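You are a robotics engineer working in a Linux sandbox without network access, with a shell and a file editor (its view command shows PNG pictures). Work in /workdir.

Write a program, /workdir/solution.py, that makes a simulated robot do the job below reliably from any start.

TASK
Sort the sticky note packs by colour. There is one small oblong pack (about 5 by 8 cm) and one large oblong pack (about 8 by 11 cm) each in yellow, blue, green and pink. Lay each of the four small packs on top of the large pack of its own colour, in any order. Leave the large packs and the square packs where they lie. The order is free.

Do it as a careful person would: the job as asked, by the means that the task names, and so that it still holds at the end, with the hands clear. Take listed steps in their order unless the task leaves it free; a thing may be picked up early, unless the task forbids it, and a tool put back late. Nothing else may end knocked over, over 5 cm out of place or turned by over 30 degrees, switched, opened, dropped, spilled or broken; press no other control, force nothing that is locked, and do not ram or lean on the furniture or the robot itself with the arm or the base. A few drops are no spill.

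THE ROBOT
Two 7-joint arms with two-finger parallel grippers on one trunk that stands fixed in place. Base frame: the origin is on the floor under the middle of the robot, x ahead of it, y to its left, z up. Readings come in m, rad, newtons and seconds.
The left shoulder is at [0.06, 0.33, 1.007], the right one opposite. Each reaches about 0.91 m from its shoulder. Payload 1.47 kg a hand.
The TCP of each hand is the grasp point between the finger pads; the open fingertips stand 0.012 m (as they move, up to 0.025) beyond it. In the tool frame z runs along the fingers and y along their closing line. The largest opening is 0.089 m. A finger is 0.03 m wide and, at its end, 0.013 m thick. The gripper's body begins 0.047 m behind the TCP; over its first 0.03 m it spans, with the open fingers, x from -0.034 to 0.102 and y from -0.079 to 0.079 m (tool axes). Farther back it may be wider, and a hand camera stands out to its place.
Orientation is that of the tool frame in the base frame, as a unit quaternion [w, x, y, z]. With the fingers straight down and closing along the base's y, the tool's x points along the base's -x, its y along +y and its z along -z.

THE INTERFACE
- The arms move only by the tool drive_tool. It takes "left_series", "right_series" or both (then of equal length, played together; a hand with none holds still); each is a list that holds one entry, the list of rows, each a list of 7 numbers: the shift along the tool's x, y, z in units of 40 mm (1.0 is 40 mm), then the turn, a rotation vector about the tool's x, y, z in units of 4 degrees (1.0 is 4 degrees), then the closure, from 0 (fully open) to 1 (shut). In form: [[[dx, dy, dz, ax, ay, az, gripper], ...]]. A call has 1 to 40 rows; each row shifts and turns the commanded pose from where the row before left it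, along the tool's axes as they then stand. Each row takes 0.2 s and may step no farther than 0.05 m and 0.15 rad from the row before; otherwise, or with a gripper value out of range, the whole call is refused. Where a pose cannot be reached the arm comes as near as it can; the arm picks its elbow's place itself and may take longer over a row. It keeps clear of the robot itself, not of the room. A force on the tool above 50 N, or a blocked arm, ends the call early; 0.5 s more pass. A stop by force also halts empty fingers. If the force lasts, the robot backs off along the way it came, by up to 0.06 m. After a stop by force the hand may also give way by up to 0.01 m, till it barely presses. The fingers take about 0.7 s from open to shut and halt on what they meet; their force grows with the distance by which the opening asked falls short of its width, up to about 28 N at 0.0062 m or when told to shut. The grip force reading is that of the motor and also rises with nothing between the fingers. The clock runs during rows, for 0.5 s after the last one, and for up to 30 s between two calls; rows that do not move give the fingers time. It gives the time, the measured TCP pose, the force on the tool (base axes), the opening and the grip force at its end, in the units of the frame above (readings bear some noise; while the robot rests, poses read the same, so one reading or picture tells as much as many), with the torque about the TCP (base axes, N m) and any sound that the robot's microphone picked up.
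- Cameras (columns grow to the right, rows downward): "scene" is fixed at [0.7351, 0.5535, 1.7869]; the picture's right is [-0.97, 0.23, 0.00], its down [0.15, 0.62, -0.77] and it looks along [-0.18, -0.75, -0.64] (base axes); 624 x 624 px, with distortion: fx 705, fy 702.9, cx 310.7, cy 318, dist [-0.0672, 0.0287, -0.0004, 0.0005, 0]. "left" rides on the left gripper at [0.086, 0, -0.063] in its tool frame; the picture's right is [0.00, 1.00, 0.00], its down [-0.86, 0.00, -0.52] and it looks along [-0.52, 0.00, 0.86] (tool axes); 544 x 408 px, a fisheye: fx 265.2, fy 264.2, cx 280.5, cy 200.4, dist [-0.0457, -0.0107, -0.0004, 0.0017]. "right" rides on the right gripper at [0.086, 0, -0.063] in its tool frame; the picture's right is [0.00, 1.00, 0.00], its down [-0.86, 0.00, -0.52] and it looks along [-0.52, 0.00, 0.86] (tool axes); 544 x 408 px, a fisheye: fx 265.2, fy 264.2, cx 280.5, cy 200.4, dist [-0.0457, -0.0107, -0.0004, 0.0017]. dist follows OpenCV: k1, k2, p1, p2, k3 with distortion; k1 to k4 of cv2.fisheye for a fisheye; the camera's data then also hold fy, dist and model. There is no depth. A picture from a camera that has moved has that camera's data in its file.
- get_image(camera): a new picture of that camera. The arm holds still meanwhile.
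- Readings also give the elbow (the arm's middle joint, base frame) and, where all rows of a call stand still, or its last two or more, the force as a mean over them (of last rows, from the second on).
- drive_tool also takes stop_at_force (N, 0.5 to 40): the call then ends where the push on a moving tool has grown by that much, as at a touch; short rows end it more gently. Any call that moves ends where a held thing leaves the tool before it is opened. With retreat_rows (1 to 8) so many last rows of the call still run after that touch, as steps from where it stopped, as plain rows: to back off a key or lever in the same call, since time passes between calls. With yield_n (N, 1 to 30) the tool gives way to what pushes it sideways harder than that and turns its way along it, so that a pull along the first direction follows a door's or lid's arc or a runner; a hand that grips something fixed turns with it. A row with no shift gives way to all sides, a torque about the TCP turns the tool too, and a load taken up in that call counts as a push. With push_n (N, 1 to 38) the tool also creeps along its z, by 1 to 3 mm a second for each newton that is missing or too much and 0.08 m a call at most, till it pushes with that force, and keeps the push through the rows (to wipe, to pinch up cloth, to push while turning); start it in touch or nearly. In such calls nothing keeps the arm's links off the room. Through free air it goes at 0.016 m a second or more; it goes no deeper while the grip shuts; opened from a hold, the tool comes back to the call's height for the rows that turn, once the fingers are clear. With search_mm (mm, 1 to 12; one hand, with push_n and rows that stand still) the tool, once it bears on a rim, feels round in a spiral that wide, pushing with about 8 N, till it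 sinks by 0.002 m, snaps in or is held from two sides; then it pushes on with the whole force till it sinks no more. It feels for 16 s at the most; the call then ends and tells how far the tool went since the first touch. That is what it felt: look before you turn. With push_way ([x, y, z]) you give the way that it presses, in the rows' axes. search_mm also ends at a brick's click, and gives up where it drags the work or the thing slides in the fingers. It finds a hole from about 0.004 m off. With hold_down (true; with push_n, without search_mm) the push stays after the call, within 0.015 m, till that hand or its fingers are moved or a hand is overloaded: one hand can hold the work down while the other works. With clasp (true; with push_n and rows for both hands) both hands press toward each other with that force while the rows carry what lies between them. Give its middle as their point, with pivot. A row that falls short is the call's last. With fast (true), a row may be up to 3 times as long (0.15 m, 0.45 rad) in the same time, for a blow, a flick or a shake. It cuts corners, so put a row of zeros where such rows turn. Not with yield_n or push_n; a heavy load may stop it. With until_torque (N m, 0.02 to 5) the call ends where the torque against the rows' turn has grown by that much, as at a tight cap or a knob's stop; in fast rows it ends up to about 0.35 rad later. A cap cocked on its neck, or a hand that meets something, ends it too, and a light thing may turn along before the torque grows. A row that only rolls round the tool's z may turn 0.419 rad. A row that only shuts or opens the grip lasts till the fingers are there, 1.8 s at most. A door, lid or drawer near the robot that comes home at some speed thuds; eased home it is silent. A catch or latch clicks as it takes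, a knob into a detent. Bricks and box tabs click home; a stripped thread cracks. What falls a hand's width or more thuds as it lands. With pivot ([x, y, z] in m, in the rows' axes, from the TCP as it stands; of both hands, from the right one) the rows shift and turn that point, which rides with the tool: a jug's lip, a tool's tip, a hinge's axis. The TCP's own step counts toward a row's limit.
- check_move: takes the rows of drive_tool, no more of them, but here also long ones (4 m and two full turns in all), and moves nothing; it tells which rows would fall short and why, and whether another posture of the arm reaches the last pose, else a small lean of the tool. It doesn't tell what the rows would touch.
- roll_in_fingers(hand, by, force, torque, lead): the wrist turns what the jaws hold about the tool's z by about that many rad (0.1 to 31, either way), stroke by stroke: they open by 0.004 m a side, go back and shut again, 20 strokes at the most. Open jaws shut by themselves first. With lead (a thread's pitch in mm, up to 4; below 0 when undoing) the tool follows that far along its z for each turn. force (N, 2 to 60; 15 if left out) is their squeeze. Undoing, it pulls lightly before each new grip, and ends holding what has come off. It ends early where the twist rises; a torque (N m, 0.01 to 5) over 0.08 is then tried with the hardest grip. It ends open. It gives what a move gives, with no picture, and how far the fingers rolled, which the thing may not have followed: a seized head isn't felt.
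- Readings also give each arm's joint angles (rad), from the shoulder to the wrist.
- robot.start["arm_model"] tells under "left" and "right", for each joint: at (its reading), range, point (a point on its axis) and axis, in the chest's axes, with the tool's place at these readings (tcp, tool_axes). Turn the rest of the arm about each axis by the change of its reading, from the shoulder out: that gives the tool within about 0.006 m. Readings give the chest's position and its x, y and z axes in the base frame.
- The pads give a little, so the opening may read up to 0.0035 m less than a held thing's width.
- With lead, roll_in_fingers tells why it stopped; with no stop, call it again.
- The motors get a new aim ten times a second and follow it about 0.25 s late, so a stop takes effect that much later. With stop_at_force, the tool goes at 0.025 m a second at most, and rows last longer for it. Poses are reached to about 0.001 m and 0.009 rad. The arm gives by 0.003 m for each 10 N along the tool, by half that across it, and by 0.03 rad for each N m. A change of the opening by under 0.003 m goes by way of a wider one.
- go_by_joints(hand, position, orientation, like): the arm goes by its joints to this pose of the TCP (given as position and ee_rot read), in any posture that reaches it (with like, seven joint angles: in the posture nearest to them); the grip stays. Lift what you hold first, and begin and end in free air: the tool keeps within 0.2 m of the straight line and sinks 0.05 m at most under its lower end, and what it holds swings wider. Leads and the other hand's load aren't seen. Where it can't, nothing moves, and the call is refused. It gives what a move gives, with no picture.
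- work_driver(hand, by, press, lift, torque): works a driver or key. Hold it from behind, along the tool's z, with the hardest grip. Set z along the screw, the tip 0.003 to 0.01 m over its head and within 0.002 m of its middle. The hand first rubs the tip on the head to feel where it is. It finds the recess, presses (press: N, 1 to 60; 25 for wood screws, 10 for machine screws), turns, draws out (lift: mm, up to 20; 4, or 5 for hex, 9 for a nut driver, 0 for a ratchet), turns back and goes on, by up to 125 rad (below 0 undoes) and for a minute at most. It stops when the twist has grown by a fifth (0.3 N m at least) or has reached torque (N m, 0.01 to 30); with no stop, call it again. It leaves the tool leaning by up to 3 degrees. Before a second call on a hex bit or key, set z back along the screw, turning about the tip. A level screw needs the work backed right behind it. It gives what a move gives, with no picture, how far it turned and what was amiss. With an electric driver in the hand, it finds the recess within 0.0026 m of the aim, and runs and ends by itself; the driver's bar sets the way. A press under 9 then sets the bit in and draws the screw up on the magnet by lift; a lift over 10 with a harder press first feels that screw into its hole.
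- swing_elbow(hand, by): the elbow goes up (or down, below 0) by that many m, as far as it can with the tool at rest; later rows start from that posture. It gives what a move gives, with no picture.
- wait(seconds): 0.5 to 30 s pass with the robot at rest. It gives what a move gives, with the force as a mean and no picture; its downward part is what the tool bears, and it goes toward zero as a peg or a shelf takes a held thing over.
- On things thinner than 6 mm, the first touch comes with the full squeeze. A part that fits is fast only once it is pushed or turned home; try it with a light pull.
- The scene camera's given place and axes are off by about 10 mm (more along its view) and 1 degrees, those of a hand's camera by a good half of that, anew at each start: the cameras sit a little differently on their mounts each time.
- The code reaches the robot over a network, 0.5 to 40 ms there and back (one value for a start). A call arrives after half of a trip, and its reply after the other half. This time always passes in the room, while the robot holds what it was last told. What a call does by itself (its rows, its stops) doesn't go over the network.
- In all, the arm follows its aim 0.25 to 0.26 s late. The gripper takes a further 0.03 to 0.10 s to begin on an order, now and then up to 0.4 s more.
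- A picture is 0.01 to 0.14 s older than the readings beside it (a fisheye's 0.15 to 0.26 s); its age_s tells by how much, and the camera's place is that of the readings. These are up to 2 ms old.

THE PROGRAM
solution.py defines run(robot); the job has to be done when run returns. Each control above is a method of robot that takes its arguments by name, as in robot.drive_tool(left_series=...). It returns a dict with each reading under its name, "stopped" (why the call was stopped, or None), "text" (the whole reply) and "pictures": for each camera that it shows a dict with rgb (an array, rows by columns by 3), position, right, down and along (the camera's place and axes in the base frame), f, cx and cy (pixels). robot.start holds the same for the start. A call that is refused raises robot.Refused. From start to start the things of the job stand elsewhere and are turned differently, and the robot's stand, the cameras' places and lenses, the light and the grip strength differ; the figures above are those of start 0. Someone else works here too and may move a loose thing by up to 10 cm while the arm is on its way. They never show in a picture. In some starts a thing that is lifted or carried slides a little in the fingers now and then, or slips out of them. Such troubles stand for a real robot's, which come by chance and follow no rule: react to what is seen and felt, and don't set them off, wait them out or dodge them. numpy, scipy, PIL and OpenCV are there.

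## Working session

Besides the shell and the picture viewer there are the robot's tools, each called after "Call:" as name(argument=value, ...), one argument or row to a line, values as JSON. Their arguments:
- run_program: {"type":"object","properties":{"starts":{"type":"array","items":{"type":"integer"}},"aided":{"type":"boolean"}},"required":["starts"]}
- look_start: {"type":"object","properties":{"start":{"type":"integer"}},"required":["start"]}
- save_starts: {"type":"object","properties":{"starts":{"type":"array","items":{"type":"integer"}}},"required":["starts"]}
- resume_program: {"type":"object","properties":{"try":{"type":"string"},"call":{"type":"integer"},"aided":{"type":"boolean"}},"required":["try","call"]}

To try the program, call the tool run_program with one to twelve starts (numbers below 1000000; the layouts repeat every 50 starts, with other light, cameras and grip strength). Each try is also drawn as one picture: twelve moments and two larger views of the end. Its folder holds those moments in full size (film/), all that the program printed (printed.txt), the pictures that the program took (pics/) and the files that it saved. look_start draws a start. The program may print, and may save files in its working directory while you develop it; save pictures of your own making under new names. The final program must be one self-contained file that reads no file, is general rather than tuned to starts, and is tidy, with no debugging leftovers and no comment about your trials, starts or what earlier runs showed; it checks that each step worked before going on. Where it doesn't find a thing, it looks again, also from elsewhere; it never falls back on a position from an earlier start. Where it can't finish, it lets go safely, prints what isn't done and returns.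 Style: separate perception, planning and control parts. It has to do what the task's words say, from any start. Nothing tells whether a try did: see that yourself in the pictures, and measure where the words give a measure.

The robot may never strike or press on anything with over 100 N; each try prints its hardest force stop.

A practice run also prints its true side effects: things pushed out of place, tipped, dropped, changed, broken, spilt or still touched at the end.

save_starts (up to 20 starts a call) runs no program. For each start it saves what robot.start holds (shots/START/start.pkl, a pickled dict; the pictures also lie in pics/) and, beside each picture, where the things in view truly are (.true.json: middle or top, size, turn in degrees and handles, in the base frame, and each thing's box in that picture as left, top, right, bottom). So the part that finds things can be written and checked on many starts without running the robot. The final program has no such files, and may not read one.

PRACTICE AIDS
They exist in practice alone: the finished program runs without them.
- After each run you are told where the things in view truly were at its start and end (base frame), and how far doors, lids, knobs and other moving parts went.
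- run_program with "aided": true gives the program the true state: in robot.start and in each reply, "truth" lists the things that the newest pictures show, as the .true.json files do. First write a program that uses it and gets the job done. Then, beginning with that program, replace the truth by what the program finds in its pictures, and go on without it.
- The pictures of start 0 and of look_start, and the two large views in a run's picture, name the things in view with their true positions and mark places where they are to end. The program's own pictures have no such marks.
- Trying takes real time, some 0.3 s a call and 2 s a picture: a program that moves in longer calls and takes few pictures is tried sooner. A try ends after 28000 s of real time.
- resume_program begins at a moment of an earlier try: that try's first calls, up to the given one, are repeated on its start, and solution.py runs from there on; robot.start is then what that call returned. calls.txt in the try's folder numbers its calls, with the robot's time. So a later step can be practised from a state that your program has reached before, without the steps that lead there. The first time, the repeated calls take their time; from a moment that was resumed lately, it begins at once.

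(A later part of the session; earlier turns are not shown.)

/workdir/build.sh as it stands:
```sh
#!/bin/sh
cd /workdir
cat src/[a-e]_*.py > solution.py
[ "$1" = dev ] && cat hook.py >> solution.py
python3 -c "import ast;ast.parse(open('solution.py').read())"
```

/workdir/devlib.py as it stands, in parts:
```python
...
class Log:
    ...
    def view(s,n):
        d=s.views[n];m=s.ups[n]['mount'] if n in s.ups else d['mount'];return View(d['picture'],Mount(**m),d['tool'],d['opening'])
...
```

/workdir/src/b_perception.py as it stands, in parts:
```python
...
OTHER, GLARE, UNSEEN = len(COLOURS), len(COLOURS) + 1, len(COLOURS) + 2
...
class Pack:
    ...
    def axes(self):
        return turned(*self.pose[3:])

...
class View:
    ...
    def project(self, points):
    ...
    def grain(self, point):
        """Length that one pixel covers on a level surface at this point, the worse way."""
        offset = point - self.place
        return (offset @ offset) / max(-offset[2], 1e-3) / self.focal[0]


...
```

```bash
cd /workdir && sed -n 301,610p src/e_control.py; cat hook.py
```

```text
        self.fit_mount(arm, [view for view in views if view.mount is arm.mount])
        world.packs = []
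        for view in views:
            self.observe(view)
        for hint in hints:
            if not any(p.colour == hint.colour and np.linalg.norm(p.xy - hint.xy) < 0.07 for p in world.packs):
                with suppress(Setback):
                    self.observe(self.look_at(hint.xy, self.SURVEY_HEIGHT))
        for kind, colour in itertools.product(("large", "small"), COLOURS):
            self.locate(kind, colour)
        if sum(p.kind == "large" for p in world.packs) < 2:
            raise Setback("the row of large packs is not to be seen")
        world.packs = self.main_group(world.packs)
        world.shelf = Shelf(world.packs, doubt=0.0)

    def search_views(self, kind, colour):
        """Views in which to look for a missing pack: near its last place, where the scene camera hints, everywhere."""
        shelf, near = self.world.shelf, self.last_seen.get((kind, colour))
        close = self.CLOSE_HEIGHT if shelf.doubt == 0 else self.SURVEY_HEIGHT
        plan = [] if near is None else [(near, close, 0.0), (near, close, 0.1), (near, close, -0.1), (near, 0.3, 0.0)]
        for target, height, aside in plan:
            yield target, dict(height=height, aside=aside)
        for fit in detect_packs(self.scene_view(), self.world.height + THICKNESS):
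            if (fit.pack.kind, fit.pack.colour) == (kind, colour) and self.world.holds(fit.pack):
                yield fit.pack.xy, dict(height=close)
        for along, depth in itertools.product(np.arange(0.12, shelf.length, 0.24), np.arange(0.14, 0.7, 0.24)):
            if depth < shelf.FRONT or along > shelf.table_start - 0.12:
                yield shelf.point(along, depth), dict(height=0.27)

    def locate(self, kind, colour):
        """A pack from the map; one that is missing there is searched for."""
        if self.world.find(kind, colour) is None:
            for target, wishes in self.search_views(kind, colour):
                try:
                    view = self.look_at(target, **wishes)
                except Setback:
                    continue
                self.observe(view)
                if kind == "small" and self.world.find(kind, colour) is None:
                    self.world.recover(view, colour, target)
                if self.world.find(kind, colour) is not None:
                    break
        return self.world.find(kind, colour)

    def check_stack(self, colour, tolerance):
        """Look at a stack from the side, where the upper pack's edge shows; returns whether it is right."""
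        for aside in (0.09, -0.09, 0.0):
            small, large = self.world.find("small", colour), self.world.find("large", colour)
            if small is None or large is None:
                return False
            with suppress(Setback):
                if small in self.observe(self.look_at(large.xy, self.CLOSE_HEIGHT, aside=aside)):
                    return self.world.stack_error(colour) < tolerance
        self.world.packs = self.world.others(small)
        return False

    # ---- handling a pack ----

    def next_step(self, small, large):
        for step in itertools.islice(self.planner.steps(small, large, self.active), 60):
            if not any(hand == step.hand and np.abs(step.pose - pose).max() < 0.005 for hand, pose in self.failed_poses):
                return step
        return None

    def approach(self, small, large):
        """Hover over the pack until a fresh look and the plan agree; returns the step to take, if there is one."""
        looked = False
        for _ in range(4):
            step = self.next_step(small, large)
            if step is None:
                return None
            arm = self.use(step.hand)
            hover = self.planner.hover(step.hand, step.pose)
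            if looked and np.linalg.norm(hover[:3] - arm.aim[:3]) < 0.035 and abs(hover[3] - arm.aim[3]) < 0.35:
                return step
            try:
                self.travel(arm, hover, MAX_OPENING)
            except Setback:
                self.failed_poses.append((step.hand, step.pose))
                raise
            looked = small in self.observe(arm.look())
            if not looked:
                self.world.packs = self.world.others(small)
            if not looked or large not in self.world.packs:
                raise Setback("a pack was not seen where it was expected")
        return step

    def descend(self, arm, step, depth, rest=()):
        """Feel down to `depth` under the step's pose; returns by how much the fingertips stopped above that pose."""
        drawn_in = (PINCH[2] - fingertip_reach(step.opening)) * -tool_frame(step.pose)[1][2, 2]
        path = [moved(step.pose, -0.008 * direction(step.pose[3]), up=0.03), moved(step.pose, up=0.016 - drawn_in)]
        if not arm.can_follow([*path, step.pose, *rest]):
            raise Setback("the arm cannot reach the pack this way")
        arm.choose_opening(step.opening)
        arm.move(path, 0.06)
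        if not arm.feel_down(moved(step.pose, up=-depth - drawn_in)):
            return None
        return arm.pose[2] + drawn_in - step.pose[2]

    def back_off(self, arm):
        home = 0.025 * self.planner.homeward(arm.hand, arm.aim)
        arm.move([moved(arm.aim, up=0.012), moved(arm.aim, home, up=0.05)], 0.08)

    def slide(self, arm, step, small):
        touch = self.descend(arm, step, 0.006, [step.end])
        try:
            if touch is None or abs(touch) > 0.006:
                raise Setback("the fingertips did not meet the pack's top")
            for pack in self.planner.supports(small):
                pack.dragged += np.linalg.norm((step.end - step.pose)[:2])
            arm.slide_to(arm.aim + step.end - step.pose)
            small.pose, small.grain = small.pose + step.end - step.pose, np.inf
        finally:
            self.back_off(arm)

    def pick(self, arm, grasp, small):
        """Grip the pack and lift it; returns the tool poses passed on the way up."""
        touch = self.descend(arm, grasp, 0.003, self.planner.lifted(grasp))
        rise = 0.0 if touch is None else touch + 0.0008
        if rise > 0.0045:
            self.back_off(arm)
            raise Setback("a finger landed on something")
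        arm.move([moved(grasp.pose, up=rise)], 0.02)
        arm.set_fingers(GRIP_WIDTH - 0.025)
        if not arm.gripping:
            arm.set_fingers(grasp.opening)
            self.back_off(arm)
            raise Setback("the fingers did not close on the pack")
        arm.grip = grasp.grip
        self.world.packs.remove(small)
        arm.move(self.planner.lifted(grasp), 0.08)

    def look_in_hand(self, arm, colour):
        """See how the pack sits in the fingers now, and update the map round it."""
        view = arm.look()
        guess = Pack(colour, "small", arm.grip.pack_at(arm.pose))
        fit = fit_pack(view, guess, np.array([0.006, 0.006, 0.004, 0.02, 0.03, 0.1]), reaches=(0.012, 0.006, 0.003, 0.0015))
        if not arm.gripping:
            arm.grip = None
            raise Slipped("the pack slipped out of the fingers")
        if fit.firm:
            pitch = fit.pack.pose[5]
            arm.grip = Grip(pitch - arm.pose[5], (arm.pose[:3] - fit.pack.pose[:3]) @ turned(*arm.pose[3:5], pitch))
        return self.observe(view, [fit.pack if fit.firm else guess])

    def carry(self, arm, goal):
        paths = self.planner.carry_paths(arm.hand, arm.grip, arm.aim, self.planner.stand_off(goal))
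        for path in itertools.islice(self.planner.clear_paths(arm.hand, paths), 8):
            if arm.can_follow(path):
                return arm.travel(path[1:], 0.16)
        raise Setback("no clear way to carry the pack")

    def bring_to_large(self, arm, colour):
        """Carry the pack until its large pack is seen just ahead; returns the pose to lay it down in."""
        seen = False
        for _ in range(5):
            large = self.world.find("large", colour)
            if large is None:
                break
            cost, goal = self.planner.placement(arm.hand, arm.grip, large, leeway=7 * DEG)
            if np.isinf(cost) or self.world.above(large):
                raise Setback("the pack cannot be laid on its large pack with this grip")
            held, halt = arm.grip.pack_at(arm.aim), self.planner.stand_off(goal)
            if seen and np.linalg.norm(held[:2] - halt[:2]) < 0.06 and abs(held[3] - halt[3]) < 0.5:
                return goal
            self.carry(arm, goal)
            seen = self.world.find("large", colour) in self.look_in_hand(arm, colour)
        raise Setback("the large pack was not seen where it was expected")

    def lay_down(self, arm, colour, goal):
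        """Lower the pack until it touches, and let go."""
        grip = arm.grip
        path = self.planner.lowering(grip, arm.aim, goal)
        if not (self.planner.is_clear(arm.hand, path) and arm.can_follow([*path, grip.tool_at(goal)])):
            raise Setback("no clear way to the pack's place")
        arm.move(path[1:], 0.08)
        arm.feel_down(moved(grip.tool_at(goal), up=-0.006))
        self.release(arm, colour)

    def release(self, arm, colour):
        pack = Pack(colour, "small", arm.grip.pack_at(arm.pose))
        arm.grip = None
        arm.set_fingers(arm.opening + 0.016)
        self.world.packs.append(self.world.resting(pack, self.world.packs))
        self.last_seen["small", colour] = pack.xy
        self.back_off(arm)

    def set_down_nearby(self, arm, colour):
        """Put the held pack down, at the nearest free spot if there is one."""
        held = Pack(colour, "small", arm.grip.pack_at(arm.aim))
        shifts = [length * direction(way) for length in np.arange(0, 0.2, 0.02) for way in np.arange(0, 360, 30) * DEG]
        for shift in shifts:
            there = held.at([*(held.xy + shift), self.world.height + CARRY_HEIGHT + THICKNESS, held.heading, 0, 0])
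            if self.world.shelf.carries(there.xy) and self.planner.is_free(there, 0.02):
                path = [arm.aim, arm.grip.tool_at(there.pose), moved(arm.grip.tool_at(there.pose), up=0.008 - CARRY_HEIGHT)]
                if self.planner.is_clear(arm.hand, path) and arm.can_follow(path):
                    arm.move(path[1:], 0.08)
                    break
        arm.feel_down(np.r_[arm.aim[:2], self.world.height - 0.003, arm.aim[3:]])
        self.release(arm, colour)

    def transfer(self, arm, step, small):
        colour = small.colour
        try:
            try:
                self.pick(arm, step.grasp, small)
                if step.spot is None:
                    self.lay_down(arm, colour, self.bring_to_large(arm, colour))
                else:
                    self.carry(arm, step.spot)
                    self.look_in_hand(arm, colour)
                    if not self.planner.is_free(small.at(step.spot), 0.01):
                        raise Setback("the spot for the pack is no longer free")
                    self.lay_down(arm, colour, step.spot)
            except Setback:
                if arm.grip is not None:
                    self.set_down_nearby(arm, colour)
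                raise
        except Slipped:
            self.last_seen["small", colour] = arm.pose[:2]
            raise

    def sort(self, colour):
        """Work on one small pack until it is seen to lie on its large pack, or nothing more can be done for now."""
        for _ in range(self.ATTEMPTS):
            if self.world.stack_error(colour) < self.NEAT and self.check_stack(colour, self.NEAT):
                return
            large, small = self.locate("large", colour), self.locate("small", colour)
            if small is None or large is None:
                print(f"{colour}: a pack cannot be found")
                return
            if self.world.stack_error(colour) < self.NEAT:
                continue
            if self.world.above(small) or any(p is not small for p in self.world.above(large)):
                print(f"{colour}: another pack lies in the way")
                return
            step = None
            try:
                step = self.approach(small, large)
                if step is None:
                    print(f"{colour}: no way to take hold of the small pack")
                    return
                if isinstance(step, Slide):
                    self.slide(self.arms[step.hand], step, small)
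                else:
                    self.transfer(self.arms[step.hand], step, small)
            except Slipped as slip:
                print(f"{colour}: {slip}")
            except Setback as setback:
                print(f"{colour}: {setback}")
                if step is not None:
                    self.failed_poses.append((step.hand, step.pose))

    # ---- the whole job ----

    def order(self):
        """The far end of the row first, so that no pack is carried past a finished stack."""
        def place(colour):
            large = self.world.find("large", colour)
            return np.inf if large is None else self.world.shelf.along(large.xy)
        return sorted(COLOURS, key=place)

    def work(self):
        self.survey()
        for _ in range(self.ROUNDS):
            for colour in self.order():
                if colour not in self.done:
                    self.sort(colour)
            self.done = {colour for colour in reversed(self.order())
                         if self.world.stack_error(colour) < self.SECURE and self.check_stack(colour, self.SECURE)}
            if len(self.done) == len(COLOURS):
                return
            self.failed_poses.clear()

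    def finish(self):
        """Let go of anything held, draw the hands clear and say what is left undone."""
        for arm in self.arms.values():
            try:
                if arm.grip is not None:
                    arm.feel_down(np.r_[arm.aim[:2], self.world.height - 0.003, arm.aim[3:]])
                    arm.grip = None
                    arm.set_fingers(arm.opening + 0.016)
                if self.world.shelf is not None:
                    self.park(arm)
            except Setback as setback:
                print(f"The {arm.hand} hand could not be drawn back: {setback}")
        missing = [colour for colour in COLOURS if colour not in self.done]
        if missing:
            print("Not done: no small pack was seen on its large pack for " + ", ".join(missing) + ".")
        else:
            print("Done: each small pack lies on the large pack of its colour.")


def run(robot):
    job = Job(robot)
    try:
        job.work()
    except Setback as setback:
        print(f"Stopped: {setback}")
    finally:
        job.finish()


# ---------------- development hook (never part of the final file) ----------------
import copy as _copy, pickle as _pickle, time as _time, traceback as _tb
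_run = run
_T = open("trace.txt", "w")
_LOG = []
_S = dict(t=0.0, depth=0, truth=None, n=0, calls=0)
_SZ = {(0.109,0.079):'pink',(0.108,0.079):'green',(0.111,0.079):'blue',(0.104,0.079):'yellow',(0.079,0.059):'pink',(0.079,0.055):'blue'}
def _f(x):
    if isinstance(x, np.ndarray) and x.shape == (6,):
        return "[%.3f %.3f %.4f|%.0f %.0f %.0f]" % (*x[:3], *(x[3:] / DEG))
    if isinstance(x, np.ndarray): return str(x.round(3))
    if isinstance(x, Pack): return f"{x.kind}-{x.colour}{_f(x.pose)}"
    if isinstance(x, Arm): return x.hand
    if isinstance(x, Transfer): return f"Transfer({x.hand} L{x.grasp.grip.lean/DEG:.0f} p{(x.grasp.grip.pinch*1000).round(1)} op{x.opening} c{x.grasp.cost:.1f} {_f(x.pose)} spot={_f(x.spot)})"
    if isinstance(x, Slide): return f"Slide({x.hand} {_f(x.pose)}->{_f(x.end)})"
    if isinstance(x, View): return f"view#{getattr(x,'n','?')}"
    if isinstance(x, Grasp): return "grasp"
    if isinstance(x, (list, tuple)): return "[" + " ".join(_f(y) if not isinstance(y, Pack) else y.kind[:2] + y.colour[0] for y in x) + "]"
    if isinstance(x, float): return f"{x:.4f}"
    return str(x)
def _say(s):
    _T.write(f"{_S['t']:6.1f} c{_S['calls']:<4d}" + " " * _S['depth'] + s + "\n"); _T.flush()
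class _Proxy:
    def __init__(s, r): s.r = r; s.start = r.start; s.Refused = r.Refused
    def __getattr__(s, name):
        def call(**kw):
            _S['calls'] += 1
            rep = getattr(s.r, name)(**kw)
            _S['t'] = rep.get('time_s', _S['t'])
            if name == 'get_image': _S['truth'] = rep.get('truth'); _S['pic'] = rep['pictures'][kw['camera']]; _S['cam'] = kw['camera']
            if rep.get('stopped'): _say(f"! {name} stopped: {rep['stopped'][:90]}")
            if name == 'check_move' and 'fall short' in rep['text']: _say("! check: " + rep['text'][:300].replace("\n", " "))
            _LOG.append(('call', name, kw, {k: v for k, v in rep.items() if k not in ('pictures', 'truth')}))
            return rep
        return call
def _errors(packs):
    T = _S['truth']
    if not T: return ''
    T = T['things'] if isinstance(T, dict) else T
    out = []
    for p in packs:
        c = [t for t in T if 'sticky' in t['name'] and t['name'].split()[0] == p.kind]
        if not c: out.append(f"{p.kind[:2]}{p.colour[0]}?"); continue
        t = min(c, key=lambda t: np.hypot(*(p.xy - t['centre'][:2])))
        out.append(f"{p.kind[:2]}{p.colour[0]}:{1000*np.hypot(*(p.xy - t['centre'][:2])):.0f}/{1000*(p.pose[2]-.005-t['centre'][2]):.0f}/{wrap(p.heading/DEG-t['yaw'],90):.0f}")
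    return ' '.join(out)
def _trace(cls, name):
    f = getattr(cls, name)
    def g(self, *a, **k):
        _say(f"> {name}({', '.join([_f(x) for x in a] + [f'{n}={_f(v)}' for n, v in k.items()])})"); _S['depth'] += 1; t0 = _time.process_time()
        try:
            r = f(self, *a, **k)
        except Setback as e:
            _S['depth'] -= 1; _say(f"< {name} RAISED {e}"); raise
        _S['depth'] -= 1
        dt = _time.process_time() - t0
        if r is not None or dt > 5: _say(f"< {name} {_f(r)}" + (f" cpu{dt:.0f}" if dt > 2 else ""))
        return r
    setattr(cls, name, g)
_vi = View.__init__
def _vinit(self, picture, mount, tool=None, opening=None):
    _vi(self, picture, mount, tool, opening); self.n = _S['n']; _S['n'] += 1
    _LOG.append(('view', self.n, dict(picture=picture, mount=mount, tool=tool, opening=opening, truth=_S['truth'])))
View.__init__ = _vinit
_up = World.update
def _update(self, view, held=()):
    before = _copy.deepcopy(self)
    r = _up(self, view, held)
    _LOG.append(('update', view.n, dict(before=before.__dict__ | dict(packs=[p.__dict__ for p in before.packs], shelf=before.shelf.__dict__), held=[p.__dict__ for p in held], after=[_copy.deepcopy(p.__dict__) for p in self.packs], mount=view.mount.__dict__)))
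    gone = {(p.kind, p.colour) for p in before.packs if p.kind != 'square'} - {(p.kind, p.colour) for p in self.packs}
    _say(f"update view#{view.n} n={len(self.packs)} {_errors(list(r) + list(held)) or _f(r)}" + (f" GONE {gone}" if gone else ""))
    return r
World.update = _update
for _n in "travel park look_at calibrate sketch survey check_stack next_step descend slide pick look_in_hand carry bring_to_large lay_down release set_down_nearby sort".split(): _trace(Job, _n)
_trace(World, "recover")
_ji = Job.__init__
def _jinit(self, robot): _ji(self, robot); _S['job'] = self
Job.__init__ = _jinit
def run(robot):
    t0 = _time.process_time()
    try:
        _run(_Proxy(robot))
    except Exception:
        print(_tb.format_exc()[-1500:]); _say(_tb.format_exc())
    finally:
        w = _S['job'].world
        _say(f"height {w.height:.4f} " + " ".join(f"{h}:{np.round(a.mount.turn,4)} {np.round(a.mount.shift,4)} {a.mount.bloom:.2f}" for h, a in _S['job'].arms.items()))
        if w.shelf: _say(str({k: _f(v) for k, v in w.shelf.__dict__.items()}))
        for e in _LOG:
            if e[0] == 'view': e[2]['mount'] = dict(e[2]['mount'].__dict__)
        _pickle.dump(_LOG, open("log.pkl", "wb"))
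        print(f"t={_S['t']:.0f}s cpu={_time.process_time()-t0:.0f}s calls={_S['calls']} views={_S['n']} h={w.height:.4f}")
```

```bash
cd /workdir && ./build.sh dev && ls runs 2>/dev/null | tail -30; ls
```

```text
005_start26
006_start1
006_start18
006_start3
006_start9
007_start3
008_start1
008_start14
008_start17
008_start25
008_start26
008_start9
009_start9
010_start3
011_start12
011_start18
011_start20
011_start3
012_start1
012_start12
012_start14
012_start17
012_start20
012_start9
013_start52
013_start55
013_start60
013_start75
013_start76
013_start77
build.sh
colstat.py
common.py
devlib.py
ed.py
exp_drop.py
explib.py
hook.py
mk.sh
mock.py
mont.py
pics
runs
shots
show.py
showz.py
solution.py
src
src_v1
src_v2
start0
t_cal.py
t_cal5.py
t_dbg.py
t_detect.py
t_drop.py
t_elbow.py
t_ik.py
t_j.py
t_moves.py
t_plan.py
t_post.py
t_stand.py
t_sum.py
tr.sh
view
```

Call:
run_program(
  starts=[53,54,56,57,58,61],
  aided=true,
)

```text
start 53: the program ran to its end; ended at 223 s after 164 calls; force stops 0; side effects: none; picture: runs/014_start53/film.png
truly, at the start (base frame, m): small sticky note pack middle [0.385, 0.589, 0.925], turned 11.0 degrees; large sticky note pack middle [0.737, 0.394, 0.925], turned -84.0 degrees; small sticky note pack middle [0.749, 0.516, 0.933], turned -18.0 degrees; large sticky note pack middle [0.738, 0.272, 0.925], turned -85.0 degrees; small sticky note pack middle [0.743, 0.617, 0.925], turned -4.0 degrees; large sticky note pack middle [0.736, 0.138, 0.925], turned -93.0 degrees; small sticky note pack middle [0.243, 0.645, 0.925], turned 124.0 degrees; large sticky note pack middle [0.732, 0.019, 0.925], turned -94.0 degrees; face mask pouch middle [0.586, -0.188, 1.003], turned -94.0 degrees; square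 sticky note pack middle [0.565, 0.149, 0.925], turned -94.0 degrees; face mask pouch middle [0.637, -0.171, 0.998], turned -92.0 degrees; square sticky note pack middle [0.635, 0.019, 0.925], turned -93.0 degrees; face mask pouch middle [0.676, -0.178, 0.996], turned -93.0 degrees; face mask pouch middle [0.593, -0.296, 1.001], turned -98.0 degrees; square sticky note pack middle [0.437, 0.709, 0.925], turned -73.0 degrees; square sticky note pack middle [0.633, 0.267, 0.925], turned -81.0 degrees
truly, at the end (base frame, m): small sticky note pack middle [0.74, 0.393, 0.935], turned 6.0 degrees; large sticky note pack middle [0.737, 0.394, 0.925], turned -84.0 degrees; small sticky note pack middle [0.739, 0.274, 0.935], turned 5.0 degrees; large sticky note pack middle [0.738, 0.272, 0.925], turned -86.0 degrees; small sticky note pack middle [0.736, 0.14, 0.935], turned -9.0 degrees; large sticky note pack middle [0.736, 0.138, 0.925], turned -93.0 degrees; small sticky note pack middle [0.732, 0.013, 0.935], turned -14.0 degrees; large sticky note pack middle [0.732, 0.019, 0.925], turned -94.0 degrees; arm sleeve pack middle [0.586, -0.482, 1.035], turned -93.0 degrees; arm sleeve pack middle [0.61, -0.426, 1.016], turned -92.0 degrees; arm sleeve pack middle [0.633, -0.436, 0.998], turned -96.0 degrees; face mask pouch middle [0.593, -0.296, 1.001], turned -98.0 degrees; arm sleeve pack middle [0.667, -0.621, 1.045], turned -85.0 degrees; arm sleeve pack middle [0.666, -0.601, 1.024], turned -91.0 degrees; arm sleeve pack middle [0.662, -0.592, 1.002], turned -88.0 degrees; square sticky note pack middle [0.437, 0.709, 0.925], turned -73.0 degrees
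Done: each small pack lies on the large pack of its colour.
t=223s cpu=45s calls=164 views=25 h=0.9205

start 54: the program ran to its end; ended at 237 s after 173 calls; force stops 0; side effects: none; picture: runs/014_start54/film.png
truly, at the start (base frame, m): small sticky note pack middle [0.507, 0.57, 0.925], turned 115.0 degrees; large sticky note pack middle [0.737, 0.394, 0.925], turned -84.0 degrees; small sticky note pack middle [0.749, 0.516, 0.933], turned -18.0 degrees; large sticky note pack middle [0.738, 0.272, 0.925], turned -85.0 degrees; small sticky note pack middle [0.743, 0.617, 0.925], turned -4.0 degrees; large sticky note pack middle [0.716, 0.141, 0.925], turned 2.0 degrees; small sticky note pack middle [0.312, 0.674, 0.925], turned 122.0 degrees; large sticky note pack middle [0.732, 0.019, 0.925], turned -94.0 degrees; square sticky note pack middle [0.565, 0.149, 0.925], turned -94.0 degrees; face mask pouch middle [0.586, -0.188, 1.003], turned -94.0 degrees; square sticky note pack middle [0.635, 0.019, 0.925], turned -93.0 degrees; face mask pouch middle [0.637, -0.171, 0.998], turned -92.0 degrees; square sticky note pack middle [0.437, 0.709, 0.925], turned -73.0 degrees; bottle cap middle [0.545, 0.238, 0.826], turned -89.0 degrees; square sticky note pack middle [0.633, 0.267, 0.925], turned -81.0 degrees; bottle cap middle [0.545, 0.301, 0.826], turned -91.0 degrees
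truly, at the end (base frame, m): small sticky note pack middle [0.74, 0.394, 0.935], turned 6.0 degrees; large sticky note pack middle [0.737, 0.394, 0.925], turned -84.0 degrees; small sticky note pack middle [0.738, 0.275, 0.935], turned 4.0 degrees; large sticky note pack middle [0.738, 0.272, 0.925], turned -86.0 degrees; small sticky note pack middle [0.713, 0.142, 0.935], turned 5.0 degrees; large sticky note pack middle [0.716, 0.141, 0.925], turned 2.0 degrees; small sticky note pack middle [0.732, 0.015, 0.935], turned -14.0 degrees; large sticky note pack middle [0.732, 0.019, 0.925], turned -94.0 degrees; arm sleeve pack middle [0.586, -0.482, 1.035], turned -93.0 degrees; arm sleeve pack middle [0.61, -0.426, 1.016], turned -92.0 degrees; arm sleeve pack middle [0.633, -0.436, 0.998], turned -96.0 degrees; face mask pouch middle [0.593, -0.296, 1.001], turned -98.0 degrees; arm sleeve pack middle [0.667, -0.621, 1.045], turned -85.0 degrees; arm sleeve pack middle [0.666, -0.601, 1.024], turned -91.0 degrees; arm sleeve pack middle [0.662, -0.592, 1.002], turned -88.0 degrees; arm sleeve pack middle [0.666, -0.6, 0.981], turned -92.0 degrees
Done: each small pack lies on the large pack of its colour.
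t=236s cpu=46s calls=173 views=25 h=0.9206

start 56: the program ran to its end; ended at 223 s after 164 calls; force stops 0; side effects: none; picture: runs/014_start56/film.png
truly, at the start (base frame, m): small sticky note pack middle [0.473, 0.585, 0.925], turned 23.0 degrees; large sticky note pack middle [0.687, 0.393, 0.925], turned -84.0 degrees; small sticky note pack middle [0.699, 0.516, 0.933], turned -18.0 degrees; large sticky note pack middle [0.688, 0.272, 0.925], turned -86.0 degrees; small sticky note pack middle [0.692, 0.667, 0.925], turned 170.0 degrees; large sticky note pack middle [0.686, 0.138, 0.925], turned -93.0 degrees; small sticky note pack middle [0.292, 0.695, 0.925], turned -85.0 degrees; large sticky note pack middle [0.682, 0.019, 0.925], turned -94.0 degrees; face mask pouch middle [0.536, -0.188, 1.003], turned -94.0 degrees; square sticky note pack middle [0.515, 0.149, 0.925], turned -94.0 degrees; square sticky note pack middle [0.583, 0.267, 0.925], turned -81.0 degrees; face mask pouch middle [0.587, -0.171, 0.998], turned -92.0 degrees; square sticky note pack middle [0.585, 0.019, 0.925], turned -93.0 degrees; face mask pouch middle [0.626, -0.178, 0.996], turned -93.0 degrees; square sticky note pack middle [0.388, 0.709, 0.925], turned -73.0 degrees; face mask pouch middle [0.542, -0.296, 1.001], turned -98.0 degrees
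truly, at the end (base frame, m): small sticky note pack middle [0.691, 0.394, 0.935], turned 6.0 degrees; large sticky note pack middle [0.687, 0.393, 0.925], turned -84.0 degrees; small sticky note pack middle [0.689, 0.275, 0.935], turned 4.0 degrees; large sticky note pack middle [0.688, 0.272, 0.925], turned -86.0 degrees; small sticky note pack middle [0.689, 0.14, 0.935], turned 177.0 degrees; large sticky note pack middle [0.686, 0.138, 0.925], turned -93.0 degrees; small sticky note pack middle [0.683, 0.019, 0.935], turned 166.0 degrees; large sticky note pack middle [0.682, 0.019, 0.925], turned -94.0 degrees; arm sleeve pack middle [0.536, -0.482, 1.035], turned -93.0 degrees; arm sleeve pack middle [0.56, -0.426, 1.016], turned -92.0 degrees; arm sleeve pack middle [0.583, -0.436, 0.998], turned -96.0 degrees; arm sleeve pack middle [0.616, -0.621, 1.045], turned -85.0 degrees; arm sleeve pack middle [0.616, -0.601, 1.024], turned -91.0 degrees; face mask pouch middle [0.542, -0.296, 1.001], turned -98.0 degrees; arm sleeve pack middle [0.612, -0.592, 1.002], turned -88.0 degrees; arm sleeve pack middle [0.616, -0.6, 0.981], turned -92.0 degrees
Done: each small pack lies on the large pack of its colour.
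t=223s cpu=45s calls=164 views=26 h=0.9209

start 57: the program ran to its end; ended at 348 s after 275 calls; force stops 0; side effects: none; picture: runs/014_start57/film.png
truly, at the start (base frame, m): small sticky note pack middle [0.238, 0.64, 0.925], turned 94.0 degrees; large sticky note pack middle [0.637, 0.393, 0.925], turned -84.0 degrees; small sticky note pack middle [0.649, 0.516, 0.933], turned -18.0 degrees; large sticky note pack middle [0.638, 0.272, 0.925], turned -86.0 degrees; small sticky note pack middle [0.643, 0.617, 0.925], turned -4.0 degrees; large sticky note pack middle [0.636, 0.138, 0.925], turned -93.0 degrees; small sticky note pack middle [0.197, 0.744, 0.925], turned 86.0 degrees; large sticky note pack middle [0.632, 0.019, 0.925], turned -94.0 degrees; face mask pouch middle [0.486, -0.188, 1.003], turned -94.0 degrees; face mask pouch middle [0.537, -0.171, 0.998], turned -92.0 degrees; square sticky note pack middle [0.535, 0.019, 0.925], turned -93.0 degrees; square sticky note pack middle [0.465, 0.149, 0.925], turned -94.0 degrees; face mask pouch middle [0.576, -0.178, 0.996], turned -93.0 degrees; bottle cap middle [0.445, -0.016, 0.826], turned -86.0 degrees; bottle cap middle [0.445, 0.047, 0.826], turned -90.0 degrees; face mask pouch middle [0.492, -0.296, 1.001], turned -98.0 degrees
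truly, at the end (base frame, m): small sticky note pack middle [0.636, 0.393, 0.935], turned -174.0 degrees; large sticky note pack middle [0.637, 0.393, 0.925], turned -84.0 degrees; small sticky note pack middle [0.637, 0.275, 0.935], turned 5.0 degrees; large sticky note pack middle [0.638, 0.272, 0.925], turned -85.0 degrees; small sticky note pack middle [0.633, 0.14, 0.935], turned -7.0 degrees; large sticky note pack middle [0.636, 0.138, 0.925], turned -93.0 degrees; small sticky note pack middle [0.632, 0.015, 0.935], turned -15.0 degrees; large sticky note pack middle [0.632, 0.019, 0.925], turned -94.0 degrees; arm sleeve pack middle [0.486, -0.482, 1.035], turned -93.0 degrees; arm sleeve pack middle [0.51, -0.426, 1.016], turned -92.0 degrees; arm sleeve pack middle [0.533, -0.436, 0.998], turned -96.0 degrees; arm sleeve pack middle [0.566, -0.621, 1.045], turned -85.0 degrees; arm sleeve pack middle [0.566, -0.601, 1.024], turned -91.0 degrees; arm sleeve pack middle [0.562, -0.592, 1.002], turned -88.0 degrees; face mask pouch middle [0.492, -0.296, 1.001], turned -98.0 degrees; face mask pouch middle [0.588, -0.393, 0.985], turned -90.0 degrees
pink: the pack slipped out of the fingers
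yellow: a finger landed on something
yellow: a pack was not seen where it was expected
yellow: the pack slipped out of the fingers
Done: each small pack lies on the large pack of its colour.
t=348s cpu=52s calls=275 views=33 h=0.9201

start 58: the program ran to its end; ended at 822 s after 639 calls; force stops 0; side effects: none; picture: runs/014_start58/film.png
truly, at the start (base frame, m): small sticky note pack middle [0.392, 0.604, 0.925], turned -157.0 degrees; large sticky note pack middle [0.673, 0.406, 0.925], turned -14.0 degrees; small sticky note pack middle [0.699, 0.516, 0.933], turned -18.0 degrees; large sticky note pack middle [0.688, 0.272, 0.925], turned -86.0 degrees; small sticky note pack middle [0.693, 0.617, 0.925], turned -4.0 degrees; large sticky note pack middle [0.686, 0.138, 0.925], turned -93.0 degrees; small sticky note pack middle [0.204, 0.717, 0.925], turned -144.0 degrees; large sticky note pack middle [0.682, 0.019, 0.925], turned -94.0 degrees; square sticky note pack middle [0.388, 0.709, 0.925], turned -73.0 degrees; square sticky note pack middle [0.641, 0.55, 0.925], turned -105.0 degrees; face mask pouch middle [0.536, -0.188, 1.003], turned -94.0 degrees; square sticky note pack middle [0.515, 0.149, 0.925], turned -94.0 degrees; square sticky note pack middle [0.369, 0.832, 0.925], turned -111.0 degrees; face mask pouch middle [0.587, -0.171, 0.998], turned -92.0 degrees; square sticky note pack middle [0.585, 0.019, 0.925], turned -93.0 degrees; square sticky note pack middle [0.583, 0.267, 0.925], turned -81.0 degrees
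truly, at the end (base frame, m): small sticky note pack middle [0.668, 0.408, 0.935], turned 161.0 degrees; large sticky note pack middle [0.673, 0.406, 0.925], turned -14.0 degrees; small sticky note pack middle [0.688, 0.275, 0.935], turned 5.0 degrees; large sticky note pack middle [0.689, 0.272, 0.925], turned -86.0 degrees; small sticky note pack middle [0.684, 0.139, 0.935], turned -3.0 degrees; large sticky note pack middle [0.686, 0.138, 0.925], turned -93.0 degrees; small sticky note pack middle [0.204, 0.717, 0.925], turned -144.0 degrees; large sticky note pack middle [0.682, 0.019, 0.925], turned -94.0 degrees; arm sleeve pack middle [0.536, -0.482, 1.035], turned -93.0 degrees; arm sleeve pack middle [0.56, -0.426, 1.016], turned -92.0 degrees; arm sleeve pack middle [0.583, -0.436, 0.998], turned -96.0 degrees; arm sleeve pack middle [0.616, -0.621, 1.045], turned -85.0 degrees; arm sleeve pack middle [0.616, -0.601, 1.024], turned -91.0 degrees; face mask pouch middle [0.542, -0.296, 1.001], turned -98.0 degrees; arm sleeve pack middle [0.612, -0.592, 1.002], turned -88.0 degrees; face mask pouch middle [0.638, -0.393, 0.985], turned -90.0 degrees
pink: a pack cannot be found
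pink: a pack cannot be found
pink: the fingers did not close on the pack
pink: the fingers did not close on the pack
pink: the fingers did not close on the pack
pink: the fingers did not close on the pack
pink: the fingers did not close on the pack
pink: the fingers did not close on the pack
pink: the fingers did not close on the pack
pink: the fingers did not close on the pack
pink: the fingers did not close on the pack
pink: a pack was not seen where it was expected
pink: a pack was not seen where it was expected
pink: a pack cannot be found
Not done: no small pack was seen on its large pack for pink.
t=822s cpu=210s calls=639 views=101 h=0.9196

start 61: the program ran to its end; ended at 289 s after 235 calls; force stops 0; side effects: none; picture: runs/014_start61/film.png
truly, at the start (base frame, m): small sticky note pack middle [0.326, 0.571, 0.925], turned -91.0 degrees; large sticky note pack middle [0.687, 0.393, 0.925], turned -84.0 degrees; small sticky note pack middle [0.699, 0.516, 0.933], turned -18.0 degrees; large sticky note pack middle [0.688, 0.272, 0.925], turned -86.0 degrees; small sticky note pack middle [0.693, 0.617, 0.925], turned -4.0 degrees; large sticky note pack middle [0.671, 0.146, 0.925], turned 171.0 degrees; small sticky note pack middle [0.272, 0.689, 0.925], turned 171.0 degrees; large sticky note pack middle [0.682, 0.019, 0.925], turned -94.0 degrees; square sticky note pack middle [0.515, 0.149, 0.925], turned -94.0 degrees; square sticky note pack middle [0.585, 0.019, 0.925], turned -93.0 degrees; face mask pouch middle [0.536, -0.188, 1.003], turned -94.0 degrees; face mask pouch middle [0.587, -0.171, 0.998], turned -92.0 degrees; square sticky note pack middle [0.583, 0.267, 0.925], turned -81.0 degrees; face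 mask pouch middle [0.626, -0.178, 0.996], turned -93.0 degrees; face mask pouch middle [0.542, -0.296, 1.001], turned -98.0 degrees; rice wine bottle middle [0.495, 0.047, 0.731], turned -90.0 degrees
truly, at the end (base frame, m): small sticky note pack middle [0.686, 0.392, 0.935], turned -174.0 degrees; large sticky note pack middle [0.687, 0.393, 0.925], turned -84.0 degrees; small sticky note pack middle [0.688, 0.276, 0.935], turned 14.0 degrees; large sticky note pack middle [0.689, 0.272, 0.925], turned -86.0 degrees; small sticky note pack middle [0.671, 0.145, 0.935], turned 11.0 degrees; large sticky note pack middle [0.671, 0.146, 0.925], turned 171.0 degrees; small sticky note pack middle [0.682, 0.018, 0.935], turned 166.0 degrees; large sticky note pack middle [0.682, 0.019, 0.925], turned -94.0 degrees; arm sleeve pack middle [0.536, -0.482, 1.035], turned -93.0 degrees; arm sleeve pack middle [0.56, -0.426, 1.016], turned -92.0 degrees; arm sleeve pack middle [0.583, -0.436, 0.998], turned -96.0 degrees; arm sleeve pack middle [0.616, -0.621, 1.045], turned -85.0 degrees; arm sleeve pack middle [0.616, -0.601, 1.024], turned -91.0 degrees; face mask pouch middle [0.542, -0.296, 1.001], turned -98.0 degrees; arm sleeve pack middle [0.612, -0.592, 1.002], turned -88.0 degrees; face mask pouch middle [0.638, -0.393, 0.985], turned -90.0 degrees
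pink: the fingers did not close on the pack
pink: a pack was not seen where it was expected
green: the pack slipped out of the fingers
Done: each small pack lies on the large pack of its colour.
t=289s cpu=53s calls=235 views=31 h=0.9201
```

```bash
cd /workdir && cat tr.sh && ./tr.sh 014_start58 0 140 | cut -c1-220 | head -120
```

```text
#!/bin/sh
# tr.sh run from to : condensed trace between robot times
grep -v -e "> next_step" -e "> travel" -e "> descend" -e "< look_at" -e "< look_in_hand" -e "> bring_to" -e "changed by as much" -e "> carry" -e "> look_in" -e "> release" -e "> pick" -e "< bring_to" -e "> park" runs/$1/trace.txt | awk -v a=${2:-0} -v b=${3:-9999} '$1>=a && $1<=b' | cut -c1-${W:-190}
   0.0 c0   > survey()
   0.0 c0    > sketch()
  12.1 c3    > calibrate(left)
  55.7 c40   < calibrate [view#3 view#4 view#5 view#6 view#7 view#8] cpu11
  55.7 c40   > look_at([0.695 0.147], 0.3600)
  65.2 c44   > look_at([0.695 0.513], 0.3600)
  70.0 c49   > look_at([0.306 0.655], 0.3600)
  75.0 c54   update view#3 n=1 sqy:220/-0/-13
  75.0 c54   update view#4 n=1 sqy:221/-0/-13
  75.0 c54   update view#5 n=1 sqy:221/-0/-13
  75.0 c54   update view#6 n=5 sqb:485/-0/-7 lab:4/-0/0 sqg:575/-0/-21 lag:2/-0/-0
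  75.0 c54   update view#7 n=7 sqb:485/-0/-8 lab:4/-0/1 sqg:575/-0/-21 lag:2/-0/0 sqp:721/-0/-20 lap:3/-0/-0
  75.0 c54   update view#8 n=8 sqp:721/-0/-20 sqg:575/-0/-21 sqb:485/-0/-8 lap:4/-0/0 lab:4/-0/1 lag:2/-0/0 lay:1/-0/0
  75.0 c54   update view#9 n=8 sqp:722/-0/-20 sqb:485/-0/-8 lay:1/-0/0 sqg:575/-0/-21 lap:3/-0/0 lab:4/-0/1 lag:1/-0/0
  75.0 c54   update view#10 n=10 lay:1/-0/0 lab:4/-0/1 sqy:298/-0/-32 smb:2/-2/0
  75.0 c54   update view#11 n=10 []
  75.0 c54   > look_at([0.7   0.611], 0.3600)
 105.3 c66   update view#12 n=11 smb:1/-2/0 lay:0/-0/0 sqy:371/-0/19 sqy:3/-0/-0 lab:4/-0/1 smg:3/-0/1
 105.3 c66   > look_at([0.4   0.601], 0.3600)
 118.1 c78   update view#13 n=11 sqy:298/-0/-32
 118.1 c78   > look_at([0.397 0.696], 0.3600)
 120.8 c82   update view#14 n=11 sqy:298/-0/-32 sqy:151/-0/25 smg:3/-0/1
 120.8 c82   > look_at([0.212 0.708], 0.3600)
 123.8 c86   update view#15 n=11 []
 123.8 c86   > look_at([0.374 0.83 ], 0.3600)
 127.7 c90   update view#16 n=11 sqy:150/-0/25
 127.7 c91   > look_at([0.4   0.603], height=0.3600)
 134.5 c95   update view#18 n=11 sqy:298/-0/-32
 134.5 c95   > recover(view#18, yellow, [0.4   0.603])
 134.5 c95   < recover False
 134.5 c95   > look_at([0.606 0.078], height=0.2700)
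```

View /workdir/runs/014_start58/film.png

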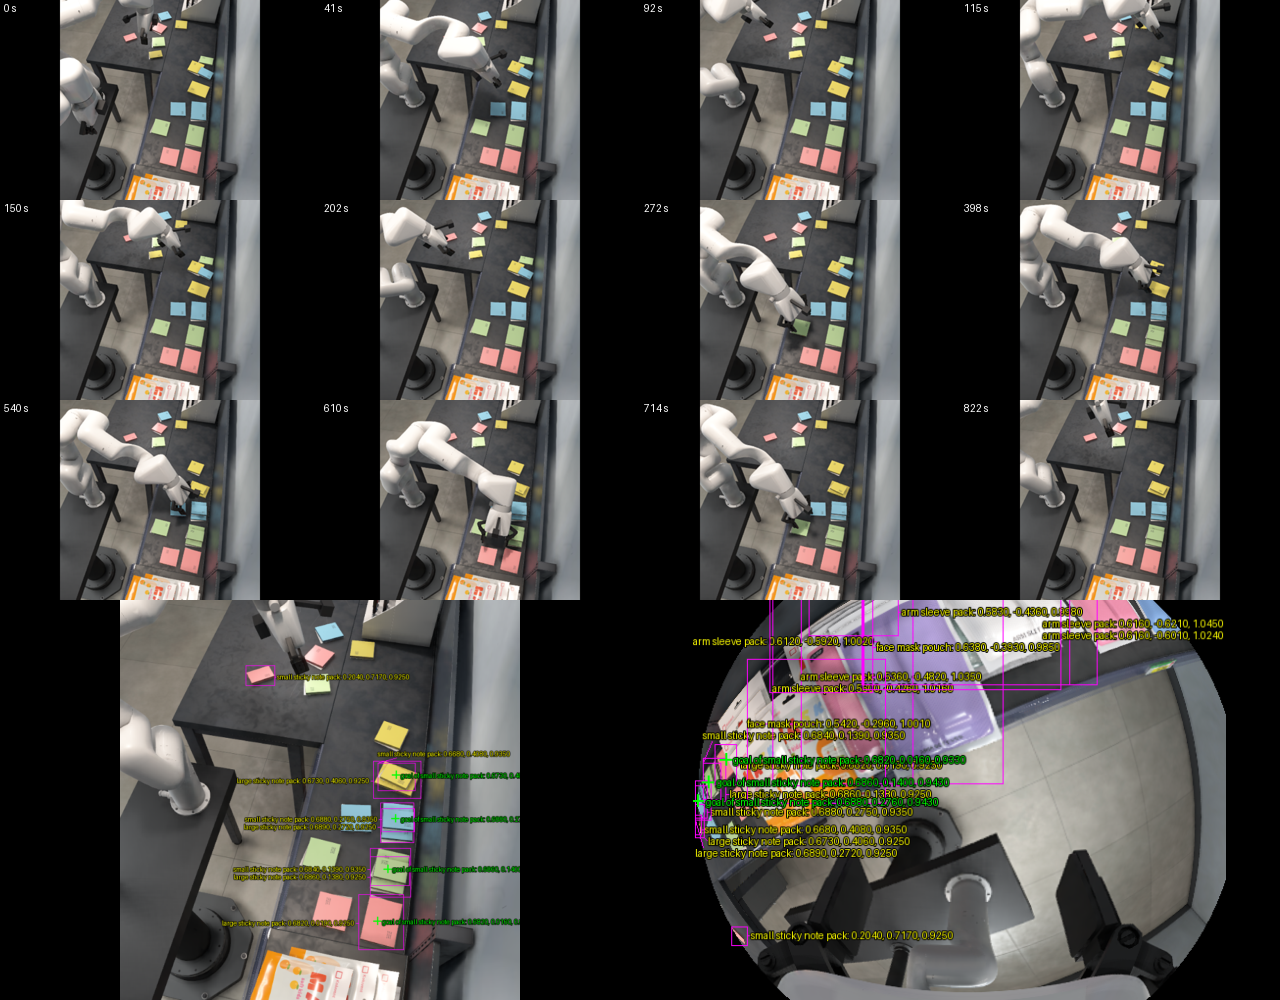

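```bash
cd /workdir && cat show.py && cat devlib.py && python3 show.py 014_start58:3,11,13,15
```

```text
from devlib import *
ims=[]
for a in sys.argv[1:]:
    run,ns=a.split(':');lg=Log(run)
    for n in map(int,ns.split(',')):
        v=lg.view(n);im=overlay(v,front(v,lg.after(n)) if n in lg.ups else []);cv2.putText(im,f'{run} #{n}',(5,15),0,.5,(255,255,255));ims.append(cv2.resize(im,(544,408)))
cv2.imwrite('view/show.png',tile(ims,min(3,len(ims)) if len(ims)!=4 else 2))
from common import *
import time,sys,os,glob
exec(''.join(open(f).read() for f in sorted(glob.glob('/workdir/src/[a-e]_*.py'))))
def qR(q): return Rotation.from_quat([*q[1:],q[0]]).as_matrix()
BGR={'yellow':(0,255,255),'green':(0,255,0),'blue':(255,80,0),'pink':(255,0,255)}
def overlay(v,packs,k=1,labels=False):
    im=np.uint8(v.rgb[:,:,::-1]*255)
    if labels: im=np.uint8([BGR[c] for c in COLOURS]+[(40,40,40),(255,255,255),(0,0,120)])[v.labels]//2+im//2
    im=cv2.resize(im,None,fx=k,fy=k,interpolation=cv2.INTER_CUBIC)
    for p in packs:
        c=p.corners();pts=np.concatenate([np.linspace(c[i],c[(i+1)%4],8) for i in range(4)])
        u=(v.project(pts)+.5)*k-.5
        cv2.polylines(im,[np.int32(u*16)],True,(0,0,255),1,cv2.LINE_AA,4)
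        cv2.putText(im,p.kind[:2],tuple(np.int32(u.mean(0))-[7,-3]),0,.4,(0,0,0))
    return im
def startview(d,cam): return View(d['pictures'][cam],Mount(),*( ((np.array(d[cam+'_position']),qR(d[cam+'_ee_rot'])),d[cam+'_opening']) if cam!='scene' else ()))
class Log:
    def __init__(s,run):
        s.L=pickle.load(open(f'/workdir/runs/{run}/log.pkl','rb'));s.views={e[1]:e[2] for e in s.L if e[0]=='view'};s.ups={e[1]:e[2] for e in s.L if e[0]=='update'}
    def view(s,n):
        d=s.views[n];m=s.ups[n]['mount'] if n in s.ups else d['mount'];return View(d['picture'],Mount(**m),d['tool'],d['opening'])
    def world(s,n):
        b=s.ups[n]['before'];w=World();w.height=b['height'];w.packs=[Pack(**{k:(v.copy() if k=='pose' else v) for k,v in p.items() if k in Pack.__dataclass_fields__}) for p in b['packs']]
        w.shelf=Shelf.__new__(Shelf);w.shelf.__dict__.update(b['shelf']);return w
    def held(s,n): return [Pack(**{k:v for k,v in p.items() if k in Pack.__dataclass_fields__}) for p in s.ups[n]['held']]
    def after(s,n): return [Pack(**{k:v for k,v in p.items() if k in Pack.__dataclass_fields__}) for p in s.ups[n]['after']]
    def truth(s,n): return [t for t in (s.views[n]['truth'] or []) if 'sticky' in t['name']]
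def front(v,packs): return [p for p in packs if (p.pose[:3]-v.place)@v.axes[:,2]>0.02]
def tile(ims,cols):
    while len(ims)%cols: ims.append(np.zeros_like(ims[0]))
    return np.vstack([np.hstack(ims[i:i+cols]) for i in range(0,len(ims),cols)])
```

View /workdir/view/show.png

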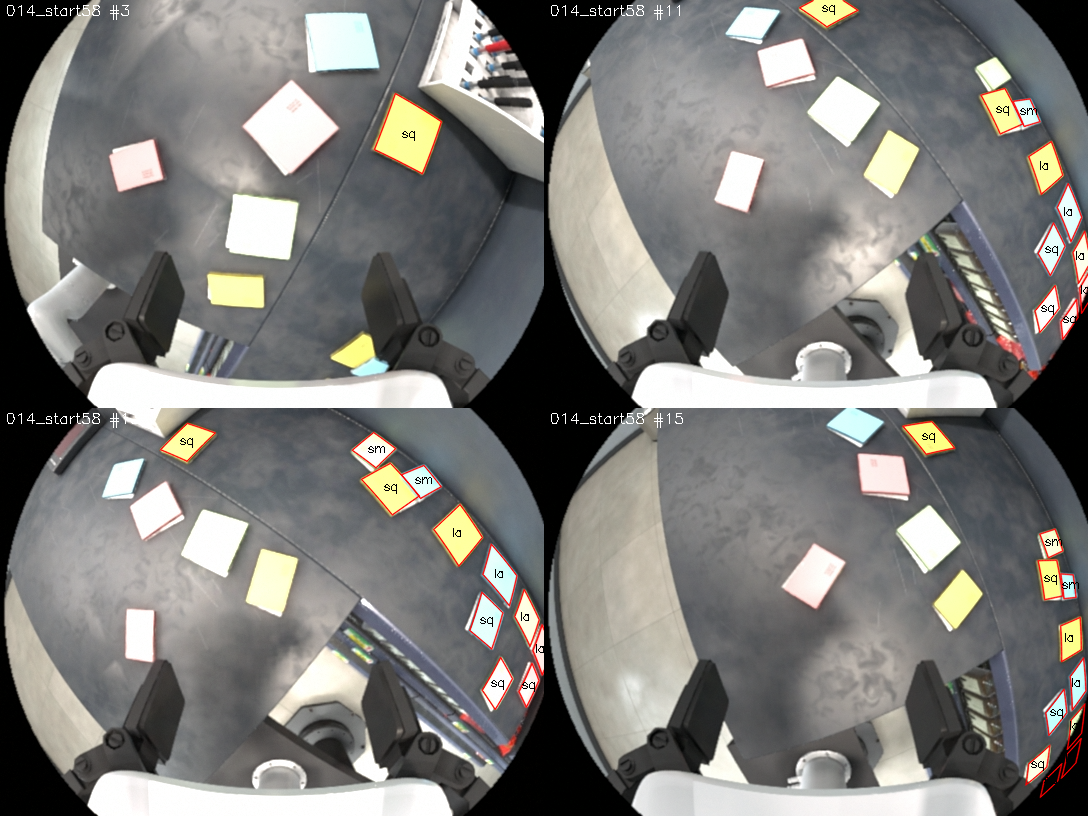

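```bash
cd /workdir && cat > t_glare.py <<'E'
from devlib import *
lg=Log(sys.argv[1])
P={'pink s':(0.204,0.717),'yel s':(0.392,0.604),'green q':(0.388,0.709),'pink q':(0.369,0.832)}
for n in sorted(lg.views):
    d=lg.views[n]
    if d['tool'] is None: continue
    v=lg.view(n);out=[]
    for k,xy in P.items():
        pts=np.array([[xy[0]+a,xy[1]+b,0.93] for a in(-.012,0,.012) for b in (-.012,0,.012)])
        if v.grain(pts[4])>0.0026 or (pts[4]-v.place)@v.axes[:,2]<0.03: continue
        u=np.int32(v.project(pts))
        if (u<0).any() or (u[:,0]>543).any() or (u[:,1]>407).any(): continue
        lab=v.labels[u[:,1],u[:,0]]
        if (lab==UNSEEN).any(): continue
        raw=d['picture']['rgb'][u[:,1],u[:,0]].mean(0);wb=v.rgb[u[:,1],u[:,0]].mean(0)*255
        out.append(f"{k} {raw.round().astype(int)} L{np.bincount(lab).argmax()}")
    if out: print(n,' | '.join(out))
E
OMP_NUM_THREADS=1 python3 t_glare.py 014_start58 | head -70
```

```text
1 pink s [246 244 244] L5 | yel s [254 254 160] L0 | green q [255 255 255] L5 | pink q [254 254 254] L5
3 pink s [255 240 238] L5 | yel s [255 255 186] L5 | green q [254 254 254] L5 | pink q [255 255 254] L5
4 yel s [255 255 185] L5 | green q [254 254 254] L5 | pink q [254 254 254] L5
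5 green q [254 254 254] L5 | pink q [255 255 255] L5
11 pink s [255 255 255] L5 | yel s [254 254 213] L5 | green q [254 255 254] L5 | pink q [255 255 255] L5
13 pink s [255 255 255] L5 | yel s [255 255 223] L5 | green q [255 255 255] L5 | pink q [255 254 254] L5
14 yel s [255 255 218] L5 | green q [255 255 255] L5 | pink q [255 255 255] L5
15 pink s [255 248 245] L5 | yel s [255 255 176] L5 | green q [255 255 255] L5 | pink q [255 237 236] L5
16 pink s [254 243 241] L5 | green q [254 254 254] L5 | pink q [254 254 254] L5
18 pink s [255 255 255] L5 | yel s [255 254 213] L5 | green q [255 255 255] L5 | pink q [255 255 255] L5
22 pink s [255 255 255] L5 | yel s [255 255 218] L5 | green q [255 255 255] L5 | pink q [255 255 255] L5
23 pink s [254 252 250] L5 | yel s [255 254 186] L2
25 green q [255 255 255] L5 | pink q [254 254 254] L5
26 pink s [255 254 254] L5 | green q [255 255 254] L5 | pink q [254 253 251] L5
28 pink s [254 254 254] L5 | yel s [254 255 210] L2 | green q [255 255 255] L5 | pink q [254 254 255] L5
32 pink s [255 253 252] L5 | yel s [255 255 178] L5 | green q [255 254 254] L5 | pink q [255 243 240] L5
33 pink s [254 251 249] L5 | yel s [255 255 184] L2
35 green q [255 254 255] L5 | pink q [254 254 254] L5
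36 green q [254 254 255] L5 | pink q [254 242 240] L5
38 pink s [255 247 244] L5 | yel s [255 255 171] L5 | green q [254 254 254] L5 | pink q [254 237 235] L5
43 green q [254 255 255] L5 | pink q [255 255 255] L5
44 green q [255 255 255] L5 | pink q [255 246 244] L5
51 yel s [255 255 216] L5 | pink q [255 255 254] L5
59 pink s [255 254 255] L5 | yel s [ 99 103 110] L4 | green q [255 255 254] L5 | pink q [254 254 255] L5
64 green q [254 255 254] L5 | pink q [255 255 255] L5
65 green q [255 254 254] L5 | pink q [254 249 247] L5
70 pink s [255 254 255] L5 | yel s [101 105 113] L4 | green q [255 255 255] L5 | pink q [254 254 255] L5
91 pink s [255 255 255] L5 | yel s [ 98 102 109] L4 | green q [255 255 255] L5 | pink q [255 255 255] L5
96 green q [254 254 254] L5 | pink q [255 255 255] L5
97 green q [254 254 254] L5 | pink q [254 254 255] L5
```

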